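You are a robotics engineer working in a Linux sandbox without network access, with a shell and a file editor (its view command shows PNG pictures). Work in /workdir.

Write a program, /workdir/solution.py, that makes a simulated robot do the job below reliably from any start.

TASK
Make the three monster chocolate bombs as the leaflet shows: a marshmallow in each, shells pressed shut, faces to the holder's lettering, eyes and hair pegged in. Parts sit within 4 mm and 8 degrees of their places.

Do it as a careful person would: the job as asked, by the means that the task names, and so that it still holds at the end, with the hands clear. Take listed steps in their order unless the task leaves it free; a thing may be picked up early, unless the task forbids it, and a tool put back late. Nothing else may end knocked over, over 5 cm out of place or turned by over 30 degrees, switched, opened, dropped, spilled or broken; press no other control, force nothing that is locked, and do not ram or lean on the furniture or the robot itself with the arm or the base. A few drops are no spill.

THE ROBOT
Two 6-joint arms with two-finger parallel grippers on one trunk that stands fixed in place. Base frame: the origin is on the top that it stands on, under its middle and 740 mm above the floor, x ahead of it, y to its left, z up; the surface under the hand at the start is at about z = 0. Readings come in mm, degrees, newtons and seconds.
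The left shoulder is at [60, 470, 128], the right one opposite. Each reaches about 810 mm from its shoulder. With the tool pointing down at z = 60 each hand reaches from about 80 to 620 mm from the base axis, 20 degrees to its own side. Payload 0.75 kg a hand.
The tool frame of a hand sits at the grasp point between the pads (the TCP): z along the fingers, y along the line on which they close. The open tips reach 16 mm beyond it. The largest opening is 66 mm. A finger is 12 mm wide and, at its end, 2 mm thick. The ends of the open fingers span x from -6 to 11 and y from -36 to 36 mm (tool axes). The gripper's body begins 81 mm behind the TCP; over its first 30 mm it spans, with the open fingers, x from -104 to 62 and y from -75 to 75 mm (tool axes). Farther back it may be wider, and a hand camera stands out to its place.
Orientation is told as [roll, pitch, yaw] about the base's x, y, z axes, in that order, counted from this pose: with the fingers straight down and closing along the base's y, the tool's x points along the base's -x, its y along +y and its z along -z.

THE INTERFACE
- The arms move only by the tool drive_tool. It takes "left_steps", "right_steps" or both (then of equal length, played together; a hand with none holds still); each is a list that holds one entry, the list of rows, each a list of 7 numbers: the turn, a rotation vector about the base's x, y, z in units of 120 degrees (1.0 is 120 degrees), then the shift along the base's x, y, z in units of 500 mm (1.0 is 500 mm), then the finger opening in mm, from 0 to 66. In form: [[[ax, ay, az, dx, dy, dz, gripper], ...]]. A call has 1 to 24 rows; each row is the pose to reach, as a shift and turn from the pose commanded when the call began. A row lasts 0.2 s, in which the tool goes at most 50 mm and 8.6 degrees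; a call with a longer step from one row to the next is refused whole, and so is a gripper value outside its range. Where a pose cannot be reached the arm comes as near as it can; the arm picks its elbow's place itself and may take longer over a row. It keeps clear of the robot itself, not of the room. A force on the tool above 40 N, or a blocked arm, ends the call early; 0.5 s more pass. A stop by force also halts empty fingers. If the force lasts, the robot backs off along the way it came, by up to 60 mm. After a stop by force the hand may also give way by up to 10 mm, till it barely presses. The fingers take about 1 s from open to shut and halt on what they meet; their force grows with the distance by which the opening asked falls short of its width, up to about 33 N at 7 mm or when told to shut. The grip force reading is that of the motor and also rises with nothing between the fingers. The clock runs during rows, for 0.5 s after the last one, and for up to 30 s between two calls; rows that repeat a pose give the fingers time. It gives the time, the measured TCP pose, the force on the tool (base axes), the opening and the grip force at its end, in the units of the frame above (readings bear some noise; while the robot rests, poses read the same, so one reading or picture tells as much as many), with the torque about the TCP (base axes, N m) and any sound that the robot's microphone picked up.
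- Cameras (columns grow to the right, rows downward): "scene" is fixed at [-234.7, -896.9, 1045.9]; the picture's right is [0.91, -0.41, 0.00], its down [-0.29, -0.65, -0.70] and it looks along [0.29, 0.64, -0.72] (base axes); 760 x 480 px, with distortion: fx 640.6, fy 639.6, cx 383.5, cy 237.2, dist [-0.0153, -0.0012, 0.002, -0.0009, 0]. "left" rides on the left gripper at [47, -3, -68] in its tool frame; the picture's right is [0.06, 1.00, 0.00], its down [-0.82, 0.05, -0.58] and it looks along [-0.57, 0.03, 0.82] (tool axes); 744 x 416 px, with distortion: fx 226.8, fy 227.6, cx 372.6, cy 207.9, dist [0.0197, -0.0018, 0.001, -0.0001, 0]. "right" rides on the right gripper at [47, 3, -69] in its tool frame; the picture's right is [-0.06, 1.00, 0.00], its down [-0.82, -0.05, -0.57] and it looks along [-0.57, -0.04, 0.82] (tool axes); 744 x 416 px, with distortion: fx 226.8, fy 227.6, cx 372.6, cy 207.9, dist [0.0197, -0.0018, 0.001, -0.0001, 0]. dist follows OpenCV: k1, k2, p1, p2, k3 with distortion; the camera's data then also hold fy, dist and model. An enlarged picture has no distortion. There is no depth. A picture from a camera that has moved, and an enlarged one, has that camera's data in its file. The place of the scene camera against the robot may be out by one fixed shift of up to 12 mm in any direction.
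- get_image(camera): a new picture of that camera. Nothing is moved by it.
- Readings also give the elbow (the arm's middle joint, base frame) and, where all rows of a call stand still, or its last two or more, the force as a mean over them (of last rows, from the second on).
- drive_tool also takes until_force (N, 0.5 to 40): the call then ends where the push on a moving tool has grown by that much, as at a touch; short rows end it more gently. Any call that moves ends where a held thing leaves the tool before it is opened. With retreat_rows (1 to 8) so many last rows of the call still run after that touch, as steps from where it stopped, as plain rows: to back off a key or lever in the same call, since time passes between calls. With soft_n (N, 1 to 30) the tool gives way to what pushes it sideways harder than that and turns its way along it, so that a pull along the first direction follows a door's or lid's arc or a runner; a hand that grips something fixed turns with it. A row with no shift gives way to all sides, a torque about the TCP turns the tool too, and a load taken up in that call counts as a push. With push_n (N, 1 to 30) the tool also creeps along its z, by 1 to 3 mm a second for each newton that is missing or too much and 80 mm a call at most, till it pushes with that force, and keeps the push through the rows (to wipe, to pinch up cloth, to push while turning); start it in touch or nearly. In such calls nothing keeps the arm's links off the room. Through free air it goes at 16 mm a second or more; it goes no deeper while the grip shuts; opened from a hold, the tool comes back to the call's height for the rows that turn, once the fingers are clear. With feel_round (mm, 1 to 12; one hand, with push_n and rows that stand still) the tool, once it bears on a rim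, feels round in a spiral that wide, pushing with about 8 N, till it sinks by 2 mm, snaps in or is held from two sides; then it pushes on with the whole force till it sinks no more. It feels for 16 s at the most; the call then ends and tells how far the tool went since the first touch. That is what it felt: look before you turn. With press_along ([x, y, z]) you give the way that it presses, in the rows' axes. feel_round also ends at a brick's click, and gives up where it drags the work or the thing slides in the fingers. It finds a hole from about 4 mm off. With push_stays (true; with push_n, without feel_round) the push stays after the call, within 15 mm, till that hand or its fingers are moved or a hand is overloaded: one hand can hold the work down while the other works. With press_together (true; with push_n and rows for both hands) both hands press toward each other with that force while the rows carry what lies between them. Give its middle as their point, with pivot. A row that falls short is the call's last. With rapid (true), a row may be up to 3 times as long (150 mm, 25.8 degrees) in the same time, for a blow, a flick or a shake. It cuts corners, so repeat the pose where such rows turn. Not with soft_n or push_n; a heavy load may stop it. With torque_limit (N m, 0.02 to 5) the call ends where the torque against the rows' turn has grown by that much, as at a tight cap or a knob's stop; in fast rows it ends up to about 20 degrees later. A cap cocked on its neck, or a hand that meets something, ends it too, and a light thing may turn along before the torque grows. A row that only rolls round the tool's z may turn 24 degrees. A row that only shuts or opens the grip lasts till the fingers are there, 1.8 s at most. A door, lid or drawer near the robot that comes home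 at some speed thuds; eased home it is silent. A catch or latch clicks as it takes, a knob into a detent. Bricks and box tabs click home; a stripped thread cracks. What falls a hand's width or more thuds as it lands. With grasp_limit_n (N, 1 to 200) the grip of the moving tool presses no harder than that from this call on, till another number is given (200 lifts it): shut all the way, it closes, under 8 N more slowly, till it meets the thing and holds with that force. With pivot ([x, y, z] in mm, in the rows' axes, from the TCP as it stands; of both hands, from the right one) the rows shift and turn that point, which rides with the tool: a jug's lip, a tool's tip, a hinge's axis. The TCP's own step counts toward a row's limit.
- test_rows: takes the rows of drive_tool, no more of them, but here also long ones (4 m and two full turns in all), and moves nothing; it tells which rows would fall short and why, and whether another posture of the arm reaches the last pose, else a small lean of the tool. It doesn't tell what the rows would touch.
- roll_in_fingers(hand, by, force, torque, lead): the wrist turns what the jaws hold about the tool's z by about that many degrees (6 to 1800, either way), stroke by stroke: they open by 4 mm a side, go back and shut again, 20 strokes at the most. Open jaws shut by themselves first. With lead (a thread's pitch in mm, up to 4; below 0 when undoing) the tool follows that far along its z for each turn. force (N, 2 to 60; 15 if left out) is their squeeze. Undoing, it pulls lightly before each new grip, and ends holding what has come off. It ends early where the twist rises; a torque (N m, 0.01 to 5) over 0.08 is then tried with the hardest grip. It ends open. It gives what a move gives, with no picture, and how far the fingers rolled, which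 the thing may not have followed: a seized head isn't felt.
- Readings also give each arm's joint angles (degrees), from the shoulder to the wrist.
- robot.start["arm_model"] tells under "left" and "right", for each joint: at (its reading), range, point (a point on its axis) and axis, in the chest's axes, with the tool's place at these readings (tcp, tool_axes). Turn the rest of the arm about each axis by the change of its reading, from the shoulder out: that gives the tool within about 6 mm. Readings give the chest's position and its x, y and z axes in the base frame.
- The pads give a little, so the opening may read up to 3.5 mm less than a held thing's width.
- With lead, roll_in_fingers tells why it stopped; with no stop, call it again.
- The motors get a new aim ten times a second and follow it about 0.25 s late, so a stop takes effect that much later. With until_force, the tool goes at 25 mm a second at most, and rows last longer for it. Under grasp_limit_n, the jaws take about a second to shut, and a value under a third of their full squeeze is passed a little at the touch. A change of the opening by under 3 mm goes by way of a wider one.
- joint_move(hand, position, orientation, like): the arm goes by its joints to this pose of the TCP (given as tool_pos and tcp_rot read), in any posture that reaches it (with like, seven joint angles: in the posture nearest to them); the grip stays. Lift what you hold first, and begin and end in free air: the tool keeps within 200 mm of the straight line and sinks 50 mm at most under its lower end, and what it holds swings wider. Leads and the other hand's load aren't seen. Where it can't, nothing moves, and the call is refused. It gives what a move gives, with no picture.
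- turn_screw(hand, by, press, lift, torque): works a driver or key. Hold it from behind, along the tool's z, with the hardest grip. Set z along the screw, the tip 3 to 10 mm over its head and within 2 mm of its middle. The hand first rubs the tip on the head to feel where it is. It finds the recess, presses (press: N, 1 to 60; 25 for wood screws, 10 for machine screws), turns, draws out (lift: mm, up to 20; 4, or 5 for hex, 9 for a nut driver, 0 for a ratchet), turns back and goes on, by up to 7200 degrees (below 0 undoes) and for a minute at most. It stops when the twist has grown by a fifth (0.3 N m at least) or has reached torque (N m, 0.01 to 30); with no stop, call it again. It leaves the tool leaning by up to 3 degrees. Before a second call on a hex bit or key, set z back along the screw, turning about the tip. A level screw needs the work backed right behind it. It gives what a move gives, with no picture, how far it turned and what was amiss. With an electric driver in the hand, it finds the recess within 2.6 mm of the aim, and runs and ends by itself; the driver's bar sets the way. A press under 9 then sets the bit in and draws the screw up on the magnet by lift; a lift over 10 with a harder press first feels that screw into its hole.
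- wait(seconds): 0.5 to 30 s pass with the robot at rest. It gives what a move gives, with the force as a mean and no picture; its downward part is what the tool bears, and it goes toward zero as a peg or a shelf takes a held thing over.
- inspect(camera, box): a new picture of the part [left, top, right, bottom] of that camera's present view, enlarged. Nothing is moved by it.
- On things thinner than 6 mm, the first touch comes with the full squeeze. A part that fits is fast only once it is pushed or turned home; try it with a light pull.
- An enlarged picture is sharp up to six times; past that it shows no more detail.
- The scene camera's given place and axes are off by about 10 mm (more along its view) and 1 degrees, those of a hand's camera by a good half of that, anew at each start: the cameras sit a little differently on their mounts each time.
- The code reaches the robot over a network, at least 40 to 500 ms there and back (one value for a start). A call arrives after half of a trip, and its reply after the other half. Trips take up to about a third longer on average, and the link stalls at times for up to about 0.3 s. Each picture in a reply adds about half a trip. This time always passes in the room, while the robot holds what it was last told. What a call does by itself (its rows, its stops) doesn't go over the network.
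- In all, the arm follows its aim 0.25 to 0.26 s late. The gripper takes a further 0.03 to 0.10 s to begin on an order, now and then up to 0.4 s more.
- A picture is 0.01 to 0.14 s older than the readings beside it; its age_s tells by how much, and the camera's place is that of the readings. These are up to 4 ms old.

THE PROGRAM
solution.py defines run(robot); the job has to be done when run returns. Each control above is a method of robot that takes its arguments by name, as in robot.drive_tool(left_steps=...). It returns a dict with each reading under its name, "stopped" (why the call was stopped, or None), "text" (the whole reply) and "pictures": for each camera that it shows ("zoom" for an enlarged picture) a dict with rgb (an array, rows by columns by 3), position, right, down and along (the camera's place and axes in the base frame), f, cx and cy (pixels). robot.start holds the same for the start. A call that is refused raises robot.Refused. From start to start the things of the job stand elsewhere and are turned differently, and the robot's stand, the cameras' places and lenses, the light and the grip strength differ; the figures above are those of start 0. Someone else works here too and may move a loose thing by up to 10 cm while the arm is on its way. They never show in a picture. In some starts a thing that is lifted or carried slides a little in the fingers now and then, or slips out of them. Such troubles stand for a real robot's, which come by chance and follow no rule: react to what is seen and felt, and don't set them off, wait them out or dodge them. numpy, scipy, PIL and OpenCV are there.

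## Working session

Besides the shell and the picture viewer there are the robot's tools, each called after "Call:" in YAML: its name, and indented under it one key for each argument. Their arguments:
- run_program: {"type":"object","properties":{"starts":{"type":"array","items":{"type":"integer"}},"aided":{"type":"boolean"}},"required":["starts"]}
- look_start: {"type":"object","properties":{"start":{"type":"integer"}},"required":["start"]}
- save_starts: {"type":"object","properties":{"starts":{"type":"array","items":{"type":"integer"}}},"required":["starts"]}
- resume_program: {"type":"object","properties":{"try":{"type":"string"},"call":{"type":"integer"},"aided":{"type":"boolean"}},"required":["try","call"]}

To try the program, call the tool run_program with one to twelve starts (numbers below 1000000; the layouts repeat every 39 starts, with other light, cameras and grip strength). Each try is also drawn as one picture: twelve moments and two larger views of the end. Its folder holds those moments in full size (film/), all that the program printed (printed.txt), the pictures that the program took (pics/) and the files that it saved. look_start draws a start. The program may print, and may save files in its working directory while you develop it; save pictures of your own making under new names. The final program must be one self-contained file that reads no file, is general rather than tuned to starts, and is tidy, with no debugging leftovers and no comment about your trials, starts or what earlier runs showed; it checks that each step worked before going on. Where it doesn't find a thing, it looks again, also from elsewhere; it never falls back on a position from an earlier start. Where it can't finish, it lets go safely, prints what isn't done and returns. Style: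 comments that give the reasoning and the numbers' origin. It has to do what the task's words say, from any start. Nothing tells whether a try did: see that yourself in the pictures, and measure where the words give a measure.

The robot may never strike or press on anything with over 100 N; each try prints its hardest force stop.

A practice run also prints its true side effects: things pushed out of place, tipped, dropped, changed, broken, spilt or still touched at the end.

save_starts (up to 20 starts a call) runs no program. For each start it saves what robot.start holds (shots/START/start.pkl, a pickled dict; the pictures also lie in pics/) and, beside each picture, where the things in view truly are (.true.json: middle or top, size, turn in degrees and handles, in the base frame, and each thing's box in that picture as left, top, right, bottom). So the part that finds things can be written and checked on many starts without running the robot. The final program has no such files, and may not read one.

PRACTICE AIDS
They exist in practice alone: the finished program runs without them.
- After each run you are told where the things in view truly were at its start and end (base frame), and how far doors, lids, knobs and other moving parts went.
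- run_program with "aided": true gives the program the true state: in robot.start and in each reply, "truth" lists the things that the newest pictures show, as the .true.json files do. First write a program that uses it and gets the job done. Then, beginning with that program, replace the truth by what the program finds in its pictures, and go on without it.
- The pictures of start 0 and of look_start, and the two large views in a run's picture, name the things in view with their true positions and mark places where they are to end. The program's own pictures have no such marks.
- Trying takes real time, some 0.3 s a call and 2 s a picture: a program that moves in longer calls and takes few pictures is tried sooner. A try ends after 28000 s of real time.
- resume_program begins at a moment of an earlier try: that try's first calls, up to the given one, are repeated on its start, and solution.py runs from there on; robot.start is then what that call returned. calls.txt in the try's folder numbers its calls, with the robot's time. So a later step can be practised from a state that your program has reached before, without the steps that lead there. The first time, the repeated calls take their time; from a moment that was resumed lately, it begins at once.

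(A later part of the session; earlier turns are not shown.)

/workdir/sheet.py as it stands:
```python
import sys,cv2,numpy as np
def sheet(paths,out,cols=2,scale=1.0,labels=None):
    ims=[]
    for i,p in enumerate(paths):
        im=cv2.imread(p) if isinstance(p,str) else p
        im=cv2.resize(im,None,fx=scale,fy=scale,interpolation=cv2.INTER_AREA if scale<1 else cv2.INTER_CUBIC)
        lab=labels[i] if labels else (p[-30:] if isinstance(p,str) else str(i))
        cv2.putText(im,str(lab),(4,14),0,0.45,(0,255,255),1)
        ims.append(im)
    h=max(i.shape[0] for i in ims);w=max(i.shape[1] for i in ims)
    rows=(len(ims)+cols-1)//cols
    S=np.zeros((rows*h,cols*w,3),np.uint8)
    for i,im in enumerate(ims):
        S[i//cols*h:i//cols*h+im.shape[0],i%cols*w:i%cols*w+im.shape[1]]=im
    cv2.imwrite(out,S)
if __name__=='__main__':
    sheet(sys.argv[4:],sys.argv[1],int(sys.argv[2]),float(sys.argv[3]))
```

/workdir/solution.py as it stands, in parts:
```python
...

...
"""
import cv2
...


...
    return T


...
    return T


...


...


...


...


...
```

```bash
mkdir -p /workdir/src; cd /workdir; cat > src/a_geom.py <<'EOF'
"""Builds three monster chocolate bombs with two soft arms and their hand cameras.

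Lengths are in mm, angles in degrees, forces in N. A pose is a 4 x 4 matrix in the base frame.
"""
import cv2
import numpy as np
from scipy.optimize import least_squares
from scipy.spatial.transform import Rotation

X, Y, Z = np.eye(3)


class Trouble(Exception):
    """A step did not work out; the caller may look again and retry it."""


# ---------------------------------------------------------------- geometry

def norm(v):
    return np.linalg.norm(v, axis=-1)


def unit(v):
    return np.asarray(v, float) / np.maximum(norm(v), 1e-9)[..., None]


def angle(a, b):
    return np.degrees(np.arccos(np.clip((unit(a) * unit(b)).sum(-1), -1, 1)))


def wrap(degrees):
    return (degrees + 180) % 360 - 180


def shift(p):
    """The pose(s) that only move by p."""
    p = np.asarray(p, float)
    T = np.broadcast_to(np.eye(4), p.shape[:-1] + (4, 4)).copy()
    T[..., :3, 3] = p
    return T


def turn(axis, degrees=1.0):
    """The pose(s) that only turn, by the rotation vector axis * degrees."""
    v = np.radians(np.asarray(degrees, float)[..., None] * axis)
    T = shift(0 * v)
    T[..., :3, :3] = Rotation.from_rotvec(v.reshape(-1, 3)).as_matrix().reshape(v.shape + (3,))
    return T


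def inverse(T):
    return np.linalg.inv(T)


def place(T):
    return T[..., :3, 3]


def axis_of(T):
    return T[..., :3, 2]


def apply(T, points):
    """Points (n x 3) given in the frame(s) T, told in the outer frame."""
    return np.asarray(points, float) @ np.swapaxes(T[..., :3, :3], -1, -2) + T[..., None, :3, 3]


def rotation_between(A, B):
    return Rotation.from_matrix(B[..., :3, :3] @ np.swapaxes(A[..., :3, :3], -1, -2)).as_rotvec(degrees=True)


def nudged(T, twist):
    """T moved by twist[:3] and turned about its own origin by twist[3:], both in base axes."""
    return shift(place(T) + twist[:3]) @ turn(twist[3:]) @ shift(-place(T)) @ T


def tipped_to(T, direction):
    """T turned about its origin, the shortest way, till its z runs along direction."""
    hinge = np.cross(axis_of(T), direction)
    hinge = unit(hinge) if norm(hinge) > 1e-6 else T[:3, 0]
    return nudged(T, np.r_[0, 0, 0, hinge * angle(axis_of(T), direction)])


def heading(v):
    return np.degrees(np.arctan2(v[..., 1], v[..., 0]))


def downward(yaw, pitch=0.0):
    """Tool turn with the fingers down; a positive pitch swings the camera over them."""
    return turn(Z, yaw) @ turn(Y, np.add(pitch, 180))


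def ring(radius, height, count=48, centre=(0, 0)):
    a = np.arange(count) * 2 * np.pi / count
    return np.c_[centre[0] + radius * np.cos(a), centre[1] + radius * np.sin(a), np.full(count, height)]


def grid(*axes):
    return np.stack(np.meshgrid(*axes, indexing='ij'), -1).reshape(-1, len(axes)).astype(float)

EOF
cat > src/b_arm.py <<'EOF'

# ---------------------------------------------------------------- the arms

# Link lengths as robot.start["arm_model"] gives them.
UPPER_ARM = np.array([59.5, 0, 300])
FOREARM = 300.0
WRIST_TO_TCP = 199.85
# Joint ranges less room for lag; elbow and wrist also stay off their stretched positions.
JOINT_LOW = np.array([-150, -98, 14, -120, 14, -166])
JOINT_HIGH = np.array([150, 65, 165, 120, 120, 166])
# Measured on the arm: degrees that a joint yields per N m, and that friction holds it back.
COMPLIANCE = np.array([0.6, 0.2, 0.2, 1.0, 0.8, 1.0])
FRICTION = np.array([0.2, 0.5, 0.42, 0.13, 0.17, 0.3])
SAG_SHARE = 0.7
OPEN = 66.0


class Arm:
    """Kinematics of one arm, and moves that allow for its sag, friction and zero errors."""

    def __init__(self, robot, hand):
        self.robot, self.hand = robot, hand
        self.side = -1 if hand == 'left' else 1
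        self.shoulder = np.array([60.0, -470.0 * self.side, 128.0])
        self.zero_error = np.zeros(6)
        self.take(robot.start)
        self.told_mount = inverse(self.forward(self.read)) @ camera_pose(robot.start['pictures'][hand])
        self.mount = self.told_mount
        self.opening = float(np.clip(self.gap, 0, OPEN))
        self.aim = self.read - self.sag(self.read)
        self.bias = np.zeros(6)
        self.heard = ''

    def take(self, reply):
        """Keep the readings. The TCP's place is read finer than the joints, so it refines them."""
        q = np.delete(reply[self.hand + '_joint angles'], 2)
        J = self.jacobian(q)[:3]
        miss = reply[self.hand + '_tool_pos'] - place(self.forward(q))
        self.read = q + J.T @ np.linalg.solve(J @ J.T + np.eye(3), miss)
        self.gap = reply[self.hand + '_finger_gap']
        self.force = np.array(reply.get(self.hand + '_mean force') or reply[self.hand + '_contact_force'])

    @property
    def joints(self):
        return self.read + self.zero_error

    @property
    def pose(self):
        return self.forward(self.joints)

    def frames(self, q):
        """The frames of the six joints and of the tool, for one or many postures."""
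        q = np.moveaxis(np.asarray(q, float), -1, 0)
        steps = (shift(self.shoulder) @ turn(Z, self.side * q[0]), turn(Y, q[1]),
                 shift(UPPER_ARM) @ turn(Y, q[2]), shift(FOREARM * Z) @ turn(Z, self.side * q[3]),
                 turn(Y, q[4]), turn(Z, self.side * q[5]), shift(WRIST_TO_TCP * Z))
        frames = [steps[0]]
        for step in steps[1:]:
            frames.append(frames[-1] @ step)
        return frames

    def forward(self, q):
        return self.frames(q)[-1]

    def solve(self, T):
        """The elbow-up posture(s) for tool pose(s) T; NaN where out of reach."""
        wrist = place(T) - WRIST_TO_TCP * axis_of(T) - self.shoulder
        span, upper = norm(wrist), norm(UPPER_ARM)
        waist, slope = heading(wrist), angle(wrist, Z)
        with np.errstate(invalid='ignore'):
            at_shoulder = np.degrees(np.arccos((upper**2 + span**2 - FOREARM**2) / (2 * upper * span)))
            at_wrist = np.degrees(np.arccos((FOREARM**2 + span**2 - upper**2) / (2 * FOREARM * span)))
        lift, fore = slope - at_shoulder - angle(UPPER_ARM, Z), slope + at_wrist
        M = turn(Y, -np.nan_to_num(fore)) @ turn(Z, -waist) @ T
        return np.stack([self.side * waist, lift, fore - lift, self.side * heading(axis_of(M)),
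                         angle(axis_of(M), Z), self.side * heading(M[..., 2, :2] * [-1, 1])], -1)

    def leeway(self, q):
        """Degrees to the nearest joint limit; below 0 where the posture is not to be had."""
        return np.nan_to_num(np.minimum(q - JOINT_LOW, JOINT_HIGH - q).min(-1), nan=-99)

    def jacobian(self, q, point=None):
        """Shift of a point (default: the TCP) and turn of the tool per degree of each joint."""
        frames = self.frames(q)
        point = place(frames[-1]) if point is None else point
        axes = np.array([F[:3, 1] if j in (1, 2, 4) else self.side * F[:3, 2] for j, F in enumerate(frames[:6])])
        levers = point - np.array([place(F) for F in frames[:6]])
        return np.c_[np.radians(np.cross(axes, levers)), axes].T

    def give(self, q, point, force):
        """Degrees by which each joint yields to a force at a point."""
        return COMPLIANCE * (np.degrees(self.jacobian(q, point)[:3].T) @ force) / 1000

    def sag(self, q):
        """Yield under the weights of upper arm, forearm and hand (N, fitted to the readings)."""
        frames = self.frames(q)
        weights = ((1, 0.7 * UPPER_ARM, 8), (2, 170 * Z, 8.3), (5, [-15, 0, 75], 8.8))
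        return SAG_SHARE * sum(self.give(q, apply(frames[j], [at])[0], -weight * Z) * (np.arange(6) <= j)
                               for j, at, weight in weights)

    def send(self, aims, opening=None, **options):
        """Drive through postures of the motors' aim, 24 rows a call. True if nothing stopped it."""
        self.opening = self.opening if opening is None else float(np.clip(opening, 0, OPEN))
        self.heard = ''
        for first in range(0, len(aims), 24):
            start, poses = self.forward(self.aim), self.forward(aims[first:first + 24])
            rows = np.c_[rotation_between(start, poses) / 120, (place(poses) - place(start)) / 500,
                         np.full(len(poses), self.opening)]
            reply = self.robot.drive_tool(**{self.hand + '_steps': [rows.tolist()]}, **options)
            self.take(reply)
            self.aim = np.array(aims[first:first + 24][-1])
            self.heard += reply['text']
            if reply['stopped']:
                self.aim = self.read.copy()
                return False
        return True

    def rows_through(self, aims, pace):
        """Rows from the present aim through these aims, easing in and out.

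        At pace 1 a row goes 46 mm or 8 degrees, just inside what the robot accepts.
        """
        corners = np.array([self.aim, *aims])
        fine = np.concatenate([np.linspace(a, b, 24) for a, b in zip(corners, corners[1:])])
        poses = self.forward(fine)
        steps = np.maximum(norm(np.diff(place(poses), axis=0)) / 46,
                           norm(rotation_between(poses[:-1], poses[1:])) / 8)
        along = np.r_[0, np.cumsum(steps + 1e-9)] / pace
        count = int(np.ceil(along[-1]))
        speeds = np.r_[0.5, np.ones(count - 1), 0.5, 0.2] if along[-1] > 0.6 else np.ones(1)
        stations = np.cumsum(speeds) / speeds.sum() * along[-1]
        return np.array([np.interp(stations, along, column) for column in fine.T]).T

    def drive(self, postures, opening=None, pace=1.0, push=None, rest=1, **options):
        """Go through true postures. push is (point, force): what the tool is to exert at the end.

        Each joint is aimed ahead by its sag and by its friction in the direction it is to go.
        What is left over after a free move is learnt as a bias for the next one.
        """
        before, aims = self.read, []
        lead = np.clip(self.aim - self.read + self.sag(self.read) - self.bias, -FRICTION, FRICTION)
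        for q in np.array(postures) - self.zero_error:
            travel = q - before
            lead = np.clip(lead + 12 * FRICTION * travel, -FRICTION, FRICTION)
            aims.append(q - self.sag(q) + lead + self.bias)
            before = q
        if push is not None:
            aims[-1] = aims[-1] + self.give(postures[-1], *push)
        rows = self.rows_through(aims, pace)
        if not self.send(np.r_[rows, np.tile(rows[-1], (rest, 1))], opening, **options):
            return False
        if push is None:
            lag = self.aim - self.read + self.sag(self.read) - self.bias
            expected = np.where(abs(travel) > 0.2, lead, np.clip(lag, -FRICTION, FRICTION))
            self.bias = np.clip(self.bias + 0.75 * (lag - expected), -4, 4)
        return True

    def grip(self, opening, **options):
        """Move only the fingers."""
        return self.send([self.aim] * 3, opening, **options)


def camera_pose(picture):
    T = shift(picture['position'])
    T[:3, :3] = Rotation.from_matrix(np.transpose([picture[k] for k in ('right', 'down', 'along')])).as_matrix()
    return T

EOF
cat > src/dev_log.py <<'EOF'

# ================= development only =================
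import pickle, time
np.set_printoptions(precision=2, suppress=True, linewidth=220)
class Tap:
    def __init__(s, robot):
        s.robot = robot; s.start = robot.start; s.Refused = robot.Refused; s.f = open('log.pkl', 'wb'); s.notes = open('notes.txt', 'w')
        s.n = 0; s.tag = None; s.extra = None; s.truth = robot.start.get('truth'); s.clock = robot.start.get('clock', 0); s.t0 = time.time()
        pickle.dump(dict(name='start', r=s.pack(robot.start)), s.f)
    def pack(s, r):
        r = dict(r)
        r['pictures'] = {k: dict(p, rgb=cv2.imencode('.png', p['rgb'])[1]) for k, p in r.get('pictures', {}).items()}
        return r
    def say(s, *a): print(f'[{s.n} {s.clock:.0f}s]', *a, file=s.notes, flush=True)
    def __getattr__(s, name):
        def call(**k):
            r = getattr(s.robot, name)(**k); s.n += 1; s.truth = r.get('truth', s.truth); s.clock = r.get('clock', s.clock)
            pickle.dump(dict(name=name, kw=k, tag=s.tag, extra=s.extra, r=s.pack(r)), s.f); s.f.flush()
            if r.get('stopped'): s.say('STOPPED', r['stopped'][:150])
            more = [l for l in r.get('text', '').split('\n') if l and name == 'drive_tool' and not l.startswith(('left_', 'right_', 'chest', 'clock', 'left joints', 'right joints', 'stops so', 'truth', 'stopped'))]
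            if more: s.say('TEXT', [m[:200] for m in more])
            return r
        return call
EOF
cat > src/exp1.py <<'EOF'
def zoom_at(rb,arm,P,size):
    d=apply(inverse(arm.pose@arm.mount),[P])[0]; u=372.6+226.8*d[0]/d[2]; v=207.9+226.8*d[1]/d[2]
    hh=np.clip(226.8*size/d[2],35,208); w=hh*744/416; u=np.clip(u,w,744-w); v=np.clip(v,hh,416-hh)
    return rb.inspect(camera=arm.hand,box=[int(round(x)) for x in (u-w,v-hh,u+w,v+hh)])
def run(robot):
    rb=Tap(robot); arms=[Arm(rb,'left'),Arm(rb,'right')]; T=robot.start['truth']
    def polar(a,az,r,z,pitch=0,spin=0): return a.solve(shift([*(a.shoulder+r*turn(Z,a.side*az)[:3,0])[:2],z])@downward(a.side*(az+spin),pitch))
    def go(a,q,**k):
        rb.tag='move'; a.drive([q],**k); rb.say(a.hand,'err',place(a.pose)-place(a.forward(q)),a.joints-q,'bias',a.bias)
    park=lambda a:go(a,polar(a,0,230,220))
    park(arms[1])
    for a in arms:
        for az,r,z,pitch,spin in [(70,490,200,0,0),(80,350,215,5,0),(75,210,215,10,0),(15,210,215,10,0),(40,320,215,0,0),(5,370,215,0,0),(38,450,200,-8,0),(50,380,180,-30,-30)]:
            q=polar(a,az,r,z,pitch,spin)
            if a.leeway(q)<0: rb.say('unreach',az,r); continue
            go(a,q,opening=66); rb.tag='survey'; rb.get_image(camera=a.hand)
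            if (az,r) in((40,320),(5,370)):
                rb.tag='finger'; rb.inspect(camera=a.hand,box=[230,110,530,278]); a.grip(16); rb.inspect(camera=a.hand,box=[230,110,530,278])
        H=np.array(T[0]['centre'])
        for spin,pitch,back in [(0,0,0),(-85,-5,40),(85,5,40),(0,-30,30),(40,20,60),(-150,20,50)]:
            az=heading(H-a.shoulder); R=downward(az+a.side*spin,pitch)
            for b in range(back,200,20):
                cam=R@a.mount; P=shift(H-b*unit((H-a.shoulder)*[1,1,0])-210*unit(cam[:3,2]-.35*cam[:3,1])-place(cam))@R; q=a.solve(P)
                if a.leeway(q)>0: break
            else: rb.say('unreach',spin); continue
            go(a,q); rb.tag='holder'; rb.get_image(camera=a.hand)
        rng=np.random.default_rng(1); seen=set()
        mine=[t for t in T[1:] if (t['centre'][1]>0)==(a.hand=='left')]
        mine=sorted(mine,key=lambda t:-(t['tilt']>5)*2-(t['foot_top_z'][0]<6)-rng.random())[:4 if a.hand=='right' else 2]
        for t in mine:
            C=np.array(t['centre']); az=heading(C-a.shoulder); s0=rng.uniform(-60,60)
            for spin,pitch,V in [(s0-45,-5,[5,0,80]),(s0+45,rng.choice([0,0,20,-25]),[12,0,65])]:
                R=downward(az+spin,pitch); P=shift(C)@R@shift(-np.array(V)); q=a.solve(P)
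                if a.leeway(q)<0 or apply(P,[[-104,0,-118],[0,75,-80],[0,-75,-80]])[:,0].max()>520: rb.say('skip',t['name']); continue
                go(a,q); rb.tag='part'; rb.extra=t; zoom_at(rb,a,C,45 if 'shell' in t['name'] else 32); rb.extra=None
            q=a.solve(shift([0,0,50])@a.pose)
            if a.leeway(q)>0: go(a,q)
        go(a,polar(a,40,300,220)); park(a)
EOF
cat src/a_geom.py src/b_arm.py src/dev_log.py src/exp1.py > solution.py
cat > fake.py <<'EOF'
# a crude stand-in that only checks the calls' form
import pickle,runpy,sys,os,numpy as np
from scipy.spatial.transform import Rotation as Rot
S=runpy.run_path('/workdir/solution.py'); st=pickle.load(open(f'/workdir/shots/{sys.argv[1]}/start.pkl','rb'))
import json; st['truth']=json.load(open(f'/workdir/shots/{sys.argv[1]}/pics/000_left.true.json'))['things']
class R:
    Refused=RuntimeError; start=st
    def __init__(s): s.a={h:S['Arm'](s,h) for h in('left','right')}; s.T={h:a.forward(a.read) for h,a in s.a.items()}; s.last=dict(st,pictures={}); s.n=0; s.rows=0
    def drive_tool(s,**k):
        s.n+=1
        for h in s.a:
            if h+'_steps' in k:
                rows=np.array(k[h+'_steps'][0]); P=[s.T[h]]+[S['nudged'](s.T[h],np.r_[r[3:6]*500,r[:3]*120]) for r in rows]; P=np.array(P); s.rows+=len(rows)
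                assert len(rows)<=24 and S['norm'](np.diff(P[:,:3,3],axis=0)).max()<50 and S['norm'](S['rotation_between'](P[:-1],P[1:])).max()<8.6
                s.T[h]=P[-1]; q=s.a[h].solve(P[-1]); s.last=dict(s.last,**{h+'_joint angles':np.insert(q,2,0).tolist(),h+'_tool_pos':P[-1][:3,3].tolist()},stopped=None,text='')
        return s.last
    def get_image(s,**k): return {}
    inspect=get_image
os.makedirs('/tmp/f',exist_ok=True); os.chdir('/tmp/f'); r=R(); S['run'](r); print(r.n,r.rows); print([l for l in open('notes.txt') if 'err' not in l])
EOF
for s in 2 13 20; do python fake.py $s; done
```

```text
58 618
['[101 0s] skip pegged candy eye\n', '[101 0s] skip pegged candy eye\n']
58 607
['[86 0s] skip pegged candy eye\n', '[86 0s] skip pegged candy eye\n']
57 594
['[96 0s] skip hair tuft\n', '[96 0s] skip hair tuft\n', '[99 0s] skip pegged candy eye\n']
```

Call:
run_program:
  starts: [2,13,20,25,31,16,0,10]
  aided: true

```text
start 2: the program ran to its end; ended at 170 s after 104 calls; force stops 0; side effects: none; picture: runs/013_start2/film.png
truly, at the start (base frame, mm): case holder middle [334.0, -12.0, 26.0], turned 78.0 degrees; green bottom shell middle [334.0, 176.0, 24.0], turned -169.0 degrees; large marshmallow middle [110.0, -88.0, 11.0], turned -87.0 degrees; pegged candy eye middle [372.0, -349.0, 21.0], turned 100.0 degrees; pegged candy eye middle [408.0, -475.0, 8.0], turned 131.0 degrees; hair tuft middle [448.0, -110.0, 24.0], turned -138.0 degrees; orange bottom shell middle [425.0, 213.0, 24.0], turned -26.0 degrees; large marshmallow middle [210.0, -63.0, 22.0], turned 45.0 degrees; pegged candy eye middle [439.0, -215.0, 21.0], turned 12.0 degrees; pegged candy eye middle [189.0, 30.0, 21.0], turned 62.0 degrees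; hair tuft middle [199.0, -323.0, 24.0], turned 121.0 degrees; purple bottom shell middle [108.0, 272.0, 12.0], turned 95.0 degrees; large marshmallow middle [160.0, -310.0, 22.0], turned -57.0 degrees; pegged candy eye middle [211.0, -143.0, 21.0], turned -162.0 degrees; pegged candy eye middle [480.0, -297.0, 9.0], turned 17.0 degrees; hair tuft middle [362.0, -187.0, 19.0], turned -88.0 degrees
truly, at the end (base frame, mm): case holder middle [334.0, -12.0, 26.0], turned 78.0 degrees; green bottom shell middle [334.0, 176.0, 24.0], turned -169.0 degrees; large marshmallow middle [110.0, -88.0, 11.0], turned -87.0 degrees; pegged candy eye middle [372.0, -349.0, 21.0], turned 100.0 degrees; pegged candy eye middle [408.0, -475.0, 8.0], turned 131.0 degrees; hair tuft middle [448.0, -110.0, 24.0], turned -138.0 degrees; orange bottom shell middle [425.0, 213.0, 24.0], turned -26.0 degrees; large marshmallow middle [210.0, -63.0, 22.0], turned 45.0 degrees; pegged candy eye middle [439.0, -215.0, 21.0], turned 12.0 degrees; pegged candy eye middle [189.0, 30.0, 21.0], turned 62.0 degrees; hair tuft middle [199.0, -323.0, 24.0], turned 121.0 degrees; purple bottom shell middle [108.0, 272.0, 12.0], turned 95.0 degrees; large marshmallow middle [160.0, -310.0, 22.0], turned -57.0 degrees; pegged candy eye middle [211.0, -143.0, 21.0], turned -162.0 degrees; pegged candy eye middle [480.0, -297.0, 9.0], turned 17.0 degrees; hair tuft middle [362.0, -187.0, 19.0], turned -88.0 degrees

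start 13: the program ran to its end; ended at 185 s after 104 calls; force stops 0; side effects: none; picture: runs/013_start13/film.png
truly, at the start (base frame, mm): case holder middle [268.0, 23.0, 26.0], turned -70.0 degrees; green bottom shell middle [381.0, 304.0, 24.0], turned -152.0 degrees; large marshmallow middle [355.0, -168.0, 22.0], turned -13.0 degrees; pegged candy eye middle [431.0, -57.0, 21.0], turned -103.0 degrees; pegged candy eye middle [257.0, -332.0, 21.0], turned 100.0 degrees; hair tuft middle [125.0, -175.0, 12.0], turned -84.0 degrees; orange bottom shell middle [410.0, 156.0, 24.0], turned 36.0 degrees; large marshmallow middle [318.0, -339.0, 22.0], turned 149.0 degrees; pegged candy eye middle [513.0, -289.0, 9.0], turned -79.0 degrees; pegged candy eye middle [155.0, -255.0, 21.0], turned 36.0 degrees; hair tuft middle [273.0, -416.0, 12.0], turned -94.0 degrees; purple bottom shell middle [104.0, 176.0, 12.0], turned 11.0 degrees; large marshmallow middle [434.0, 26.0, 22.0], turned 96.0 degrees; pegged candy eye middle [188.0, -334.0, 21.0], turned -17.0 degrees; pegged candy eye middle [118.0, -26.0, 9.0], turned 125.0 degrees; hair tuft middle [270.0, -339.0, 24.0], turned 162.0 degrees
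truly, at the end (base frame, mm): case holder middle [268.0, 23.0, 26.0], turned -70.0 degrees; green bottom shell middle [381.0, 304.0, 24.0], turned -152.0 degrees; large marshmallow middle [355.0, -168.0, 22.0], turned -13.0 degrees; pegged candy eye middle [431.0, -57.0, 21.0], turned -103.0 degrees; pegged candy eye middle [257.0, -332.0, 21.0], turned 100.0 degrees; hair tuft middle [125.0, -175.0, 12.0], turned -84.0 degrees; orange bottom shell middle [410.0, 156.0, 24.0], turned 36.0 degrees; large marshmallow middle [318.0, -339.0, 22.0], turned 149.0 degrees; pegged candy eye middle [513.0, -289.0, 9.0], turned -79.0 degrees; pegged candy eye middle [155.0, -255.0, 21.0], turned 36.0 degrees; hair tuft middle [273.0, -416.0, 12.0], turned -94.0 degrees; purple bottom shell middle [104.0, 176.0, 12.0], turned 11.0 degrees; large marshmallow middle [434.0, 26.0, 22.0], turned 96.0 degrees; pegged candy eye middle [188.0, -334.0, 21.0], turned -17.0 degrees; pegged candy eye middle [118.0, -26.0, 9.0], turned 125.0 degrees; hair tuft middle [270.0, -339.0, 24.0], turned 162.0 degrees

start 20: the program ran to its end; ended at 166 s after 102 calls; force stops 0; side effects: none; picture: runs/013_start20/film.png
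truly, at the start (base frame, mm): case holder middle [290.0, 8.0, 26.0], turned -90.0 degrees; green bottom shell middle [408.0, 89.0, 24.0], turned -30.0 degrees; large marshmallow middle [227.0, -323.0, 22.0], turned -115.0 degrees; pegged candy eye middle [317.0, -438.0, 9.0], turned 19.0 degrees; pegged candy eye middle [146.0, -320.0, 21.0], turned -4.0 degrees; hair tuft middle [488.0, -327.0, 12.0], turned -46.0 degrees; orange bottom shell middle [421.0, -81.0, 24.0], turned -155.0 degrees; large marshmallow middle [201.0, -41.0, 22.0], turned 10.0 degrees; pegged candy eye middle [431.0, -286.0, 21.0], turned -96.0 degrees; pegged candy eye middle [389.0, -239.0, 21.0], turned 32.0 degrees; hair tuft middle [227.0, -362.0, 24.0], turned 14.0 degrees; purple bottom shell middle [123.0, 114.0, 18.0], turned -158.0 degrees; large marshmallow middle [394.0, -336.0, 22.0], turned -139.0 degrees; pegged candy eye middle [180.0, -344.0, 21.0], turned 135.0 degrees; pegged candy eye middle [179.0, -167.0, 21.0], turned -39.0 degrees; hair tuft middle [155.0, -111.0, 24.0], turned 132.0 degrees
truly, at the end (base frame, mm): case holder middle [290.0, 8.0, 26.0], turned -90.0 degrees; green bottom shell middle [408.0, 89.0, 24.0], turned -30.0 degrees; large marshmallow middle [227.0, -323.0, 22.0], turned -115.0 degrees; pegged candy eye middle [317.0, -438.0, 9.0], turned 19.0 degrees; pegged candy eye middle [146.0, -320.0, 21.0], turned -4.0 degrees; hair tuft middle [488.0, -327.0, 12.0], turned -46.0 degrees; orange bottom shell middle [421.0, -81.0, 24.0], turned -155.0 degrees; large marshmallow middle [201.0, -41.0, 22.0], turned 10.0 degrees; pegged candy eye middle [431.0, -286.0, 21.0], turned -96.0 degrees; pegged candy eye middle [389.0, -239.0, 21.0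], turned 32.0 degrees; hair tuft middle [227.0, -362.0, 24.0], turned 14.0 degrees; purple bottom shell middle [123.0, 114.0, 18.0], turned -158.0 degrees; large marshmallow middle [394.0, -336.0, 22.0], turned -139.0 degrees; pegged candy eye middle [180.0, -344.0, 21.0], turned 135.0 degrees; pegged candy eye middle [179.0, -167.0, 21.0], turned -39.0 degrees; hair tuft middle [155.0, -111.0, 24.0], turned 132.0 degrees

start 25: the program ran to its end; ended at 161 s after 103 calls; force stops 0; side effects: none; picture: runs/013_start25/film.png
truly, at the start (base frame, mm): case holder middle [290.0, 8.0, 26.0], turned -90.0 degrees; green bottom shell middle [107.0, 232.0, 12.0], turned -11.0 degrees; large marshmallow middle [147.0, -134.0, 22.0], turned 23.0 degrees; pegged candy eye middle [371.0, -136.0, 21.0], turned -162.0 degrees; pegged candy eye middle [374.0, -417.0, 9.0], turned -92.0 degrees; hair tuft middle [361.0, -291.0, 24.0], turned -137.0 degrees; orange bottom shell middle [400.0, -24.0, 24.0], turned 131.0 degrees; large marshmallow middle [240.0, -367.0, 22.0], turned 56.0 degrees; pegged candy eye middle [175.0, -209.0, 21.0], turned -110.0 degrees; pegged candy eye middle [436.0, -139.0, 21.0], turned -134.0 degrees; hair tuft middle [377.0, -336.0, 24.0], turned -122.0 degrees; purple bottom shell middle [464.0, 277.0, 24.0], turned -22.0 degrees; large marshmallow middle [159.0, -266.0, 22.0], turned -104.0 degrees; pegged candy eye middle [388.0, 69.0, 21.0], turned -157.0 degrees; pegged candy eye middle [213.0, -21.0, 21.0], turned -167.0 degrees; hair tuft middle [451.0, -307.0, 24.0], turned 31.0 degrees
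truly, at the end (base frame, mm): case holder middle [290.0, 8.0, 26.0], turned -90.0 degrees; green bottom shell middle [107.0, 232.0, 12.0], turned -11.0 degrees; large marshmallow middle [147.0, -134.0, 22.0], turned 23.0 degrees; pegged candy eye middle [371.0, -136.0, 21.0], turned -162.0 degrees; pegged candy eye middle [374.0, -417.0, 9.0], turned -92.0 degrees; hair tuft middle [361.0, -291.0, 24.0], turned -137.0 degrees; orange bottom shell middle [400.0, -24.0, 24.0], turned 131.0 degrees; large marshmallow middle [240.0, -367.0, 22.0], turned 56.0 degrees; pegged candy eye middle [175.0, -209.0, 21.0], turned -110.0 degrees; pegged candy eye middle [436.0, -139.0, 21.0], turned -134.0 degrees; hair tuft middle [377.0, -336.0, 24.0], turned -122.0 degrees; purple bottom shell middle [464.0, 277.0, 24.0], turned -22.0 degrees; large marshmallow middle [159.0, -266.0, 22.0], turned -104.0 degrees; pegged candy eye middle [388.0, 69.0, 21.0], turned -157.0 degrees; pegged candy eye middle [213.0, -21.0, 21.0], turned -167.0 degrees; hair tuft middle [451.0, -307.0, 24.0], turned 31.0 degrees

start 31: the program ran to its end; ended at 172 s after 101 calls; force stops 0; side effects: none; picture: runs/013_start31/film.png
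truly, at the start (base frame, mm): case holder middle [290.0, 8.0, 26.0], turned -90.0 degrees; green bottom shell middle [414.0, 9.0, 24.0], turned 22.0 degrees; large marshmallow middle [421.0, 80.0, 22.0], turned -78.0 degrees; pegged candy eye middle [476.0, -307.0, 9.0], turned -50.0 degrees; pegged candy eye middle [392.0, -121.0, 21.0], turned 15.0 degrees; hair tuft middle [149.0, -346.0, 24.0], turned 123.0 degrees; orange bottom shell middle [166.0, 63.0, 24.0], turned 6.0 degrees; large marshmallow middle [219.0, -324.0, 22.0], turned -100.0 degrees; pegged candy eye middle [460.0, -157.0, 21.0], turned -94.0 degrees; pegged candy eye middle [368.0, -79.0, 21.0], turned 43.0 degrees; hair tuft middle [96.0, -288.0, 12.0], turned 79.0 degrees; purple bottom shell middle [476.0, 293.0, 18.0], turned -14.0 degrees; large marshmallow middle [287.0, -406.0, 11.0], turned 2.0 degrees; pegged candy eye middle [150.0, -121.0, 21.0], turned 94.0 degrees; pegged candy eye middle [115.0, -19.0, 9.0], turned -128.0 degrees; hair tuft middle [155.0, -238.0, 24.0], turned -38.0 degrees
truly, at the end (base frame, mm): case holder middle [290.0, 8.0, 26.0], turned -90.0 degrees; green bottom shell middle [414.0, 9.0, 24.0], turned 22.0 degrees; large marshmallow middle [421.0, 80.0, 22.0], turned -78.0 degrees; pegged candy eye middle [476.0, -307.0, 9.0], turned -50.0 degrees; pegged candy eye middle [392.0, -121.0, 21.0], turned 15.0 degrees; hair tuft middle [149.0, -346.0, 24.0], turned 123.0 degrees; orange bottom shell middle [166.0, 63.0, 24.0], turned 6.0 degrees; large marshmallow middle [219.0, -324.0, 22.0], turned -100.0 degrees; pegged candy eye middle [460.0, -157.0, 21.0], turned -94.0 degrees; pegged candy eye middle [368.0, -79.0, 21.0], turned 43.0 degrees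; hair tuft middle [96.0, -288.0, 12.0], turned 79.0 degrees; purple bottom shell middle [476.0, 293.0, 18.0], turned -14.0 degrees; large marshmallow middle [287.0, -406.0, 11.0], turned 2.0 degrees; pegged candy eye middle [150.0, -121.0, 21.0], turned 94.0 degrees; pegged candy eye middle [115.0, -19.0, 9.0], turned -128.0 degrees; hair tuft middle [155.0, -238.0, 24.0], turned -38.0 degrees

start 16: the program ran to its end; ended at 177 s after 107 calls; force stops 0; side effects: none; picture: runs/013_start16/film.png
truly, at the start (base frame, mm): case holder middle [290.0, 8.0, 26.0], turned -90.0 degrees; green bottom shell middle [400.0, -97.0, 24.0], turned -58.0 degrees; large marshmallow middle [397.0, -377.0, 22.0], turned -163.0 degrees; pegged candy eye middle [370.0, -244.0, 21.0], turned -124.0 degrees; pegged candy eye middle [357.0, -351.0, 21.0], turned 139.0 degrees; hair tuft middle [176.0, -63.0, 24.0], turned 49.0 degrees; orange bottom shell middle [105.0, 244.0, 12.0], turned 102.0 degrees; large marshmallow middle [439.0, -362.0, 22.0], turned 140.0 degrees; pegged candy eye middle [112.0, -63.0, 9.0], turned 11.0 degrees; pegged candy eye middle [213.0, 30.0, 21.0], turned 110.0 degrees; hair tuft middle [143.0, -150.0, 24.0], turned 160.0 degrees; purple bottom shell middle [141.0, 150.0, 24.0], turned -161.0 degrees; large marshmallow middle [454.0, -160.0, 22.0], turned 178.0 degrees; pegged candy eye middle [404.0, -271.0, 21.0], turned -143.0 degrees; pegged candy eye middle [97.0, -11.0, 9.0], turned 45.0 degrees; hair tuft middle [200.0, -320.0, 24.0], turned -153.0 degrees
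truly, at the end (base frame, mm): case holder middle [290.0, 8.0, 26.0], turned -90.0 degrees; green bottom shell middle [400.0, -97.0, 24.0], turned -58.0 degrees; large marshmallow middle [397.0, -377.0, 22.0], turned -163.0 degrees; pegged candy eye middle [441.0, -250.0, 21.0], turned -123.0 degrees; pegged candy eye middle [357.0, -351.0, 21.0], turned 139.0 degrees; hair tuft middle [176.0, -63.0, 24.0], turned 49.0 degrees; orange bottom shell middle [105.0, 244.0, 12.0], turned 102.0 degrees; large marshmallow middle [439.0, -362.0, 22.0], turned 140.0 degrees; pegged candy eye middle [112.0, -63.0, 9.0], turned 11.0 degrees; pegged candy eye middle [213.0, 30.0, 21.0], turned 110.0 degrees; hair tuft middle [143.0, -150.0, 24.0], turned 160.0 degrees; purple bottom shell middle [141.0, 150.0, 24.0], turned -161.0 degrees; large marshmallow middle [454.0, -160.0, 22.0], turned 178.0 degrees; pegged candy eye middle [404.0, -271.0, 21.0], turned -143.0 degrees; pegged candy eye middle [97.0, -11.0, 9.0], turned 45.0 degrees; hair tuft middle [200.0, -320.0, 24.0], turned -153.0 degrees

start 0: the program ran to its end; ended at 167 s after 104 calls; force stops 0; side effects: none; picture: runs/013_start0/film.png
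truly, at the start (base frame, mm): case holder middle [229.0, 24.0, 26.0], turned 56.0 degrees; green bottom shell middle [104.0, 269.0, 12.0], turned 124.0 degrees; large marshmallow middle [430.0, 8.0, 22.0], turned 68.0 degrees; pegged candy eye middle [438.0, -52.0, 21.0], turned -71.0 degrees; pegged candy eye middle [417.0, -323.0, 21.0], turned -25.0 degrees; hair tuft middle [436.0, -191.0, 24.0], turned 165.0 degrees; orange bottom shell middle [207.0, 236.0, 24.0], turned -179.0 degrees; pegged candy eye middle [284.0, -465.0, 6.0], turned 28.0 degrees; pegged candy eye middle [209.0, -354.0, 21.0], turned -117.0 degrees; hair tuft middle [277.0, -309.0, 24.0], turned 57.0 degrees; purple bottom shell middle [400.0, 395.0, 24.0], turned 53.0 degrees; large marshmallow middle [343.0, -330.0, 22.0], turned -158.0 degrees; pegged candy eye middle [320.0, -380.0, 21.0], turned 92.0 degrees; pegged candy eye middle [158.0, -148.0, 21.0], turned 177.0 degrees; hair tuft middle [350.0, -367.0, 24.0], turned -159.0 degrees; green face shell middle [420.0, 265.0, 29.0], turned 88.0 degrees
truly, at the end (base frame, mm): case holder middle [229.0, 24.0, 26.0], turned 56.0 degrees; green bottom shell middle [104.0, 269.0, 12.0], turned 124.0 degrees; large marshmallow middle [430.0, 8.0, 22.0], turned 68.0 degrees; pegged candy eye middle [438.0, -52.0, 21.0], turned -71.0 degrees; hair tuft middle [436.0, -191.0, 24.0], turned 165.0 degrees; orange bottom shell middle [207.0, 236.0, 24.0], turned -179.0 degrees; large marshmallow middle [166.0, -292.0, 22.0], turned 88.0 degrees; pegged candy eye middle [284.0, -465.0, 6.0], turned 28.0 degrees; pegged candy eye middle [209.0, -354.0, 21.0], turned -117.0 degrees; hair tuft middle [277.0, -309.0, 24.0], turned 57.0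 degrees; purple bottom shell middle [400.0, 395.0, 24.0], turned 53.0 degrees; large marshmallow middle [343.0, -330.0, 22.0], turned -158.0 degrees; pegged candy eye middle [320.0, -380.0, 21.0], turned 92.0 degrees; pegged candy eye middle [158.0, -148.0, 21.0], turned 177.0 degrees; hair tuft middle [350.0, -367.0, 24.0], turned -159.0 degrees; green face shell middle [420.0, 265.0, 29.0], turned 88.0 degrees

start 10: the program ran to its end; ended at 183 s after 108 calls; force stops 0; side effects: none; picture: runs/013_start10/film.png
truly, at the start (base frame, mm): case holder middle [312.0, 59.0, 26.0], turned -19.0 degrees; green bottom shell middle [197.0, 353.0, 24.0], turned 22.0 degrees; large marshmallow middle [441.0, -166.0, 22.0], turned 70.0 degrees; pegged candy eye middle [195.0, -160.0, 21.0], turned -141.0 degrees; pegged candy eye middle [285.0, -148.0, 21.0], turned -81.0 degrees; hair tuft middle [423.0, -128.0, 24.0], turned -76.0 degrees; orange bottom shell middle [214.0, 200.0, 24.0], turned 0.0 degrees; large marshmallow middle [301.0, -374.0, 22.0], turned 160.0 degrees; pegged candy eye middle [369.0, -89.0, 21.0], turned -60.0 degrees; pegged candy eye middle [138.0, -323.0, 21.0], turned 116.0 degrees; hair tuft middle [371.0, -341.0, 24.0], turned 82.0 degrees; purple bottom shell middle [108.0, -71.0, 12.0], turned 98.0 degrees; large marshmallow middle [369.0, -215.0, 22.0], turned 77.0 degrees; pegged candy eye middle [261.0, -55.0, 21.0], turned -49.0 degrees; pegged candy eye middle [354.0, -165.0, 21.0], turned -156.0 degrees; hair tuft middle [318.0, -329.0, 24.0], turned -170.0 degrees
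truly, at the end (base frame, mm): case holder middle [312.0, 59.0, 26.0], turned -19.0 degrees; green bottom shell middle [197.0, 353.0, 24.0], turned 22.0 degrees; large marshmallow middle [441.0, -166.0, 22.0], turned 70.0 degrees; pegged candy eye middle [195.0, -160.0, 21.0], turned -141.0 degrees; pegged candy eye middle [285.0, -148.0, 21.0], turned -81.0 degrees; hair tuft middle [423.0, -128.0, 24.0], turned -76.0 degrees; orange bottom shell middle [214.0, 271.0, 24.0], turned -2.0 degrees; large marshmallow middle [301.0, -374.0, 22.0], turned 160.0 degrees; pegged candy eye middle [369.0, -89.0, 21.0], turned -60.0 degrees; pegged candy eye middle [138.0, -323.0, 21.0], turned 116.0 degrees; hair tuft middle [371.0, -341.0, 24.0], turned 82.0 degrees; large marshmallow middle [369.0, -215.0, 22.0], turned 77.0 degrees; pegged candy eye middle [354.0, -165.0, 21.0], turned -156.0 degrees; hair tuft middle [318.0, -329.0, 24.0], turned -170.0 degrees; green face shell middle [461.0, 358.0, 29.0], turned 52.0 degrees; orange face shell middle [110.0, 301.0, 20.0], turned -136.0 degrees
```

```bash
cd /workdir; cat > dl.py <<'EOF'
# dev helpers: load logs
import pickle,cv2,numpy as np,glob,runpy,sys,types
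from sheet import sheet
np.set_printoptions(precision=2,suppress=True,linewidth=220)
def core(*names):
    m=types.ModuleType('core'); sys.modules['core']=m
    for f in sorted(glob.glob('/workdir/src/[a-z]_*.py')):
        if not names or f.split('/')[-1][0] in names: exec(compile(open(f).read(),f,'exec'),m.__dict__)
    return {k:v for k,v in m.__dict__.items() if not k.startswith('__')}
def load(run):
    L=[];f=open(f'/workdir/runs/{run}/log.pkl','rb');last=None
    while True:
        try: e=pickle.load(f)
        except EOFError: break
        for p in e['r']['pictures'].values(): p['rgb']=cv2.imdecode(p['rgb'],1)
        if 'left_tool_pos' in e['r']: last=e['r']
        e['last']=last; e.setdefault('tag',None); e['pic']=next(iter(e['r']['pictures'].values()),None); L.append(e)
    return L
def bgr(p,gam=.7): return (255*(p[...,::-1]/255.)**gam).astype(np.uint8)
EOF
cut -c1-150 runs/013_start13/notes.txt | sed 's/  */ /g' | head -36; python - <<'EOF'
from dl import *
L=load('013_start13')
sheet([bgr(e['pic']['rgb']) for e in L if e['tag']=='survey'],'v/s1.png',3,.8)
EOF
```

```text
[1 3s] right err [ 0.4 0.4 -0.41] [ 0.29 0.01 0.07 -0.21 -0.19 0. ] bias [-0.21 -0. -0.06 0. 0.14 -0. ]
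[2 6s] left err [ 0.51 -0.44 -1. ] [ 0.12 0.03 0.15 -0.39 -0.28 0.2 ] bias [-0.09 -0.02 -0.11 0.18 0.21 -0.15]
[4 9s] left err [ 0.42 -0.21 -1.21] [-0.11 0.2 -0.01 0.09 0.01 -0.1 ] bias [-0. -0.17 -0.1 0.11 0.2 -0.15]
[6 11s] left err [-0.85 -0.26 0.8 ] [ 0.32 -0.07 -0.11 -0.08 0.07 0.3 ] bias [-0.24 -0.12 -0.02 0.11 0.14 -0.15]
[8 15s] left err [-2.15 0.44 -2.1 ] [ 0.07 -0.15 0.57 -0.03 -0.05 -0.5 ] bias [-0.29 -0.12 -0.02 0.13 0.14 0.22]
[10 17s] left err [-0.02 0.6 -2. ] [-0.04 0.33 0.03 -0.06 0.22 0.7 ] bias [-0.26 -0.36 -0.05 0.18 -0.02 -0.3 ]
[15 23s] left err [-0.9 0.25 0.1 ] [ 0.02 -0.31 0.37 -0.09 -0.26 -0.2 ] bias [-0.28 -0.13 -0.33 0.25 0.17 -0.15]
[20 28s] left err [1.49 1.75 1.3 ] [-0.24 -0.18 0.04 -0.12 -0.14 0.1 ] bias [-0.1 0.01 -0.36 0.25 0.28 -0.23]
[22 31s] left err [ 1.14 -1. 0. ] [-0.07 0.41 -0.49 0.09 0.31 -0.15] bias [-0.05 -0.29 0.01 0.18 0.05 -0.12]
[24 34s] left err [-0.09 1.04 1.75] [-0.04 -0.51 0.49 0. -0.32 0. ] bias [-0.02 0.09 -0.36 0.18 0.29 -0.12]
[26 38s] left err [ 0.55 -0.51 -2.03] [-0.18 0.32 -0.12 0.3 -0.02 -0.35] bias [ 0.12 -0.15 -0.27 -0.05 0.31 0.14]
[29 45s] left err [-1.61 0.37 0.33] [ 0.4 -0.18 0.25 -0.51 0. 0.51] bias [-0.18 -0.15 -0.45 0.33 0.31 -0.24]
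[31 49s] left err [ 0.77 -1.71 1.58] [-0.01 0.01 -0.15 0.04 -0.36 -0.06] bias [-0.17 -0.16 -0.34 0.3 0.58 -0.2 ]
[33 53s] left err [0.2 1.98 2.91] [-0.12 -0.54 0.35 0.04 0.1 -0.15] bias [-0.08 0.24 -0.6 0.27 0.5 -0.09]
[36 60s] left err [-0.07 -2.18 0.4 ] [-0.13 0.32 -0.37 0.75 0.12 -0.61] bias [ 0.02 0. -0.32 -0.3 0.41 0.37]
[39 69s] left err [ 0.6 -0.12 0.47] [ 0.31 -0.03 -0.1 -0.71 0.06 0.76] bias [-0.21 0.03 -0.24 0.24 0.37 -0.2 ]
[41 73s] left err [ 0.72 -0.93 -0.38] [-0.12 0.36 -0.27 -0.01 0.11 -0.02] bias [-0.12 -0.24 -0.04 0.26 0.28 -0.19]
[43 75s] left err [-1.48 1.49 -1.1 ] [ 0.28 -0.04 0.15 0.14 0.25 0.21] bias [-0.12 -0.21 -0.15 0.15 0.09 -0.34]
[44 78s] left err [-1.56 -0.17 1.27] [ 0.24 -0.47 0.5 -0.25 -0.35 -0. ] bias [-0.3 0.13 -0.53 0.34 0.36 -0.34]
[46 82s] left err [1.64 0.31 0.5 ] [-0.32 0.26 -0.52 0.41 0.39 -0.57] bias [-0.06 -0.06 -0.14 0.03 0.07 0.09]
[48 84s] left err [-0. 0.1 -2.6] [-0.01 0.51 -0.31 0.01 0.41 0.04] bias [-0.06 -0.43 0.09 0.02 -0.25 0.09]
[49 88s] left err [0.18 0.34 0.3 ] [ 0.2 -0.22 0.16 -0.4 -0.25 0.3 ] bias [-0.21 -0.27 -0.03 0.33 -0.06 -0.14]
[50 90s] left err [-0.8 -1.81 0.59] [ 0.38 -0.5 0.27 0.08 -0.28 -0.1 ] bias [-0.49 0.1 -0.23 0.27 0.16 -0.06]
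[51 94s] right err [ 1.3 -0.67 1. ] [-0.13 0.1 -0.35 -0.11 0.38 -0. ] bias [-0.12 -0.08 0.21 0.08 -0.14 -0. ]
[53 96s] right err [ 0.52 1.21 -3.2 ] [ 0.01 0.24 0.31 -0.1 -0.6 -0. ] bias [-0.12 -0.26 -0.02 0.16 0.3 -0. ]
[55 99s] right err [-1.25 -0.73 -0.11] [ 0.09 -0.21 0.19 0.19 0. 0. ] bias [-0.19 -0.1 -0.17 0.16 0.3 -0. ]
[57 102s] right err [ 0.16 0.24 -1.3 ] [ 0.32 0.35 0.02 -0.28 0.07 -0.2 ] bias [-0.43 -0.36 -0.18 0.17 0.3 -0. ]
[59 105s] right err [ 1.46 -2.2 -0.1 ] [-0.6 -0. 0.02 0.2 0.06 0.2 ] bias [ 0.01 -0.36 -0.19 0.02 0.25 -0. ]
[64 110s] right err [-1.3 0.15 0.8 ] [ 0.2 -0.16 0.05 -0.3 0.25 0. ] bias [-0.14 -0.24 -0.23 0.05 0.07 -0. ]
[69 116s] right err [ 1.18 -0.46 2.2 ] [-0.19 -0.15 -0.17 0.11 -0.06 -0.1 ] bias [-0. -0.13 -0.1 -0.03 0.12 -0. ]
[71 119s] right err [ 0.84 0.4 -0.6 ] [-0.15 0.37 -0.39 0.29 0.32 -0.35] bias [ 0.12 -0.4 0.19 -0.25 -0.12 0.26]
[73 122s] right err [ 0.48 -0.78 3.67] [ 0.15 -0.36 -0.07 -0.61 0.16 0.51] bias [ 0. -0.14 0.25 0.21 -0.24 -0.12]
[75 126s] right err [ 1.14 0.72 -4.02] [-0.25 0.32 0.21 0.38 -0.5 -0.38] bias [ 0.19 -0.38 0.09 -0.07 0.13 0.16]
[78 133s] right err [-2.37 1.25 1.27] [ 0.49 -0.28 0.24 -0.45 -0.34 0.61] bias [-0.18 -0.17 -0.09 0.27 0.39 -0.3 ]
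[80 137s] right err [ 0.56 0.64 -0.7 ] [ 0.04 0.36 -0.43 -0.28 0.47 0.38] bias [-0.21 -0.43 0.23 0.47 0.04 -0.58]
[82 140s] right err [ 0.63 -1.21 3.9 ] [-0.25 -0.92 0.84 0.47 -0.42 -0.23] bias [-0.02 0.25 -0.4 0.12 0.35 -0.41]
```

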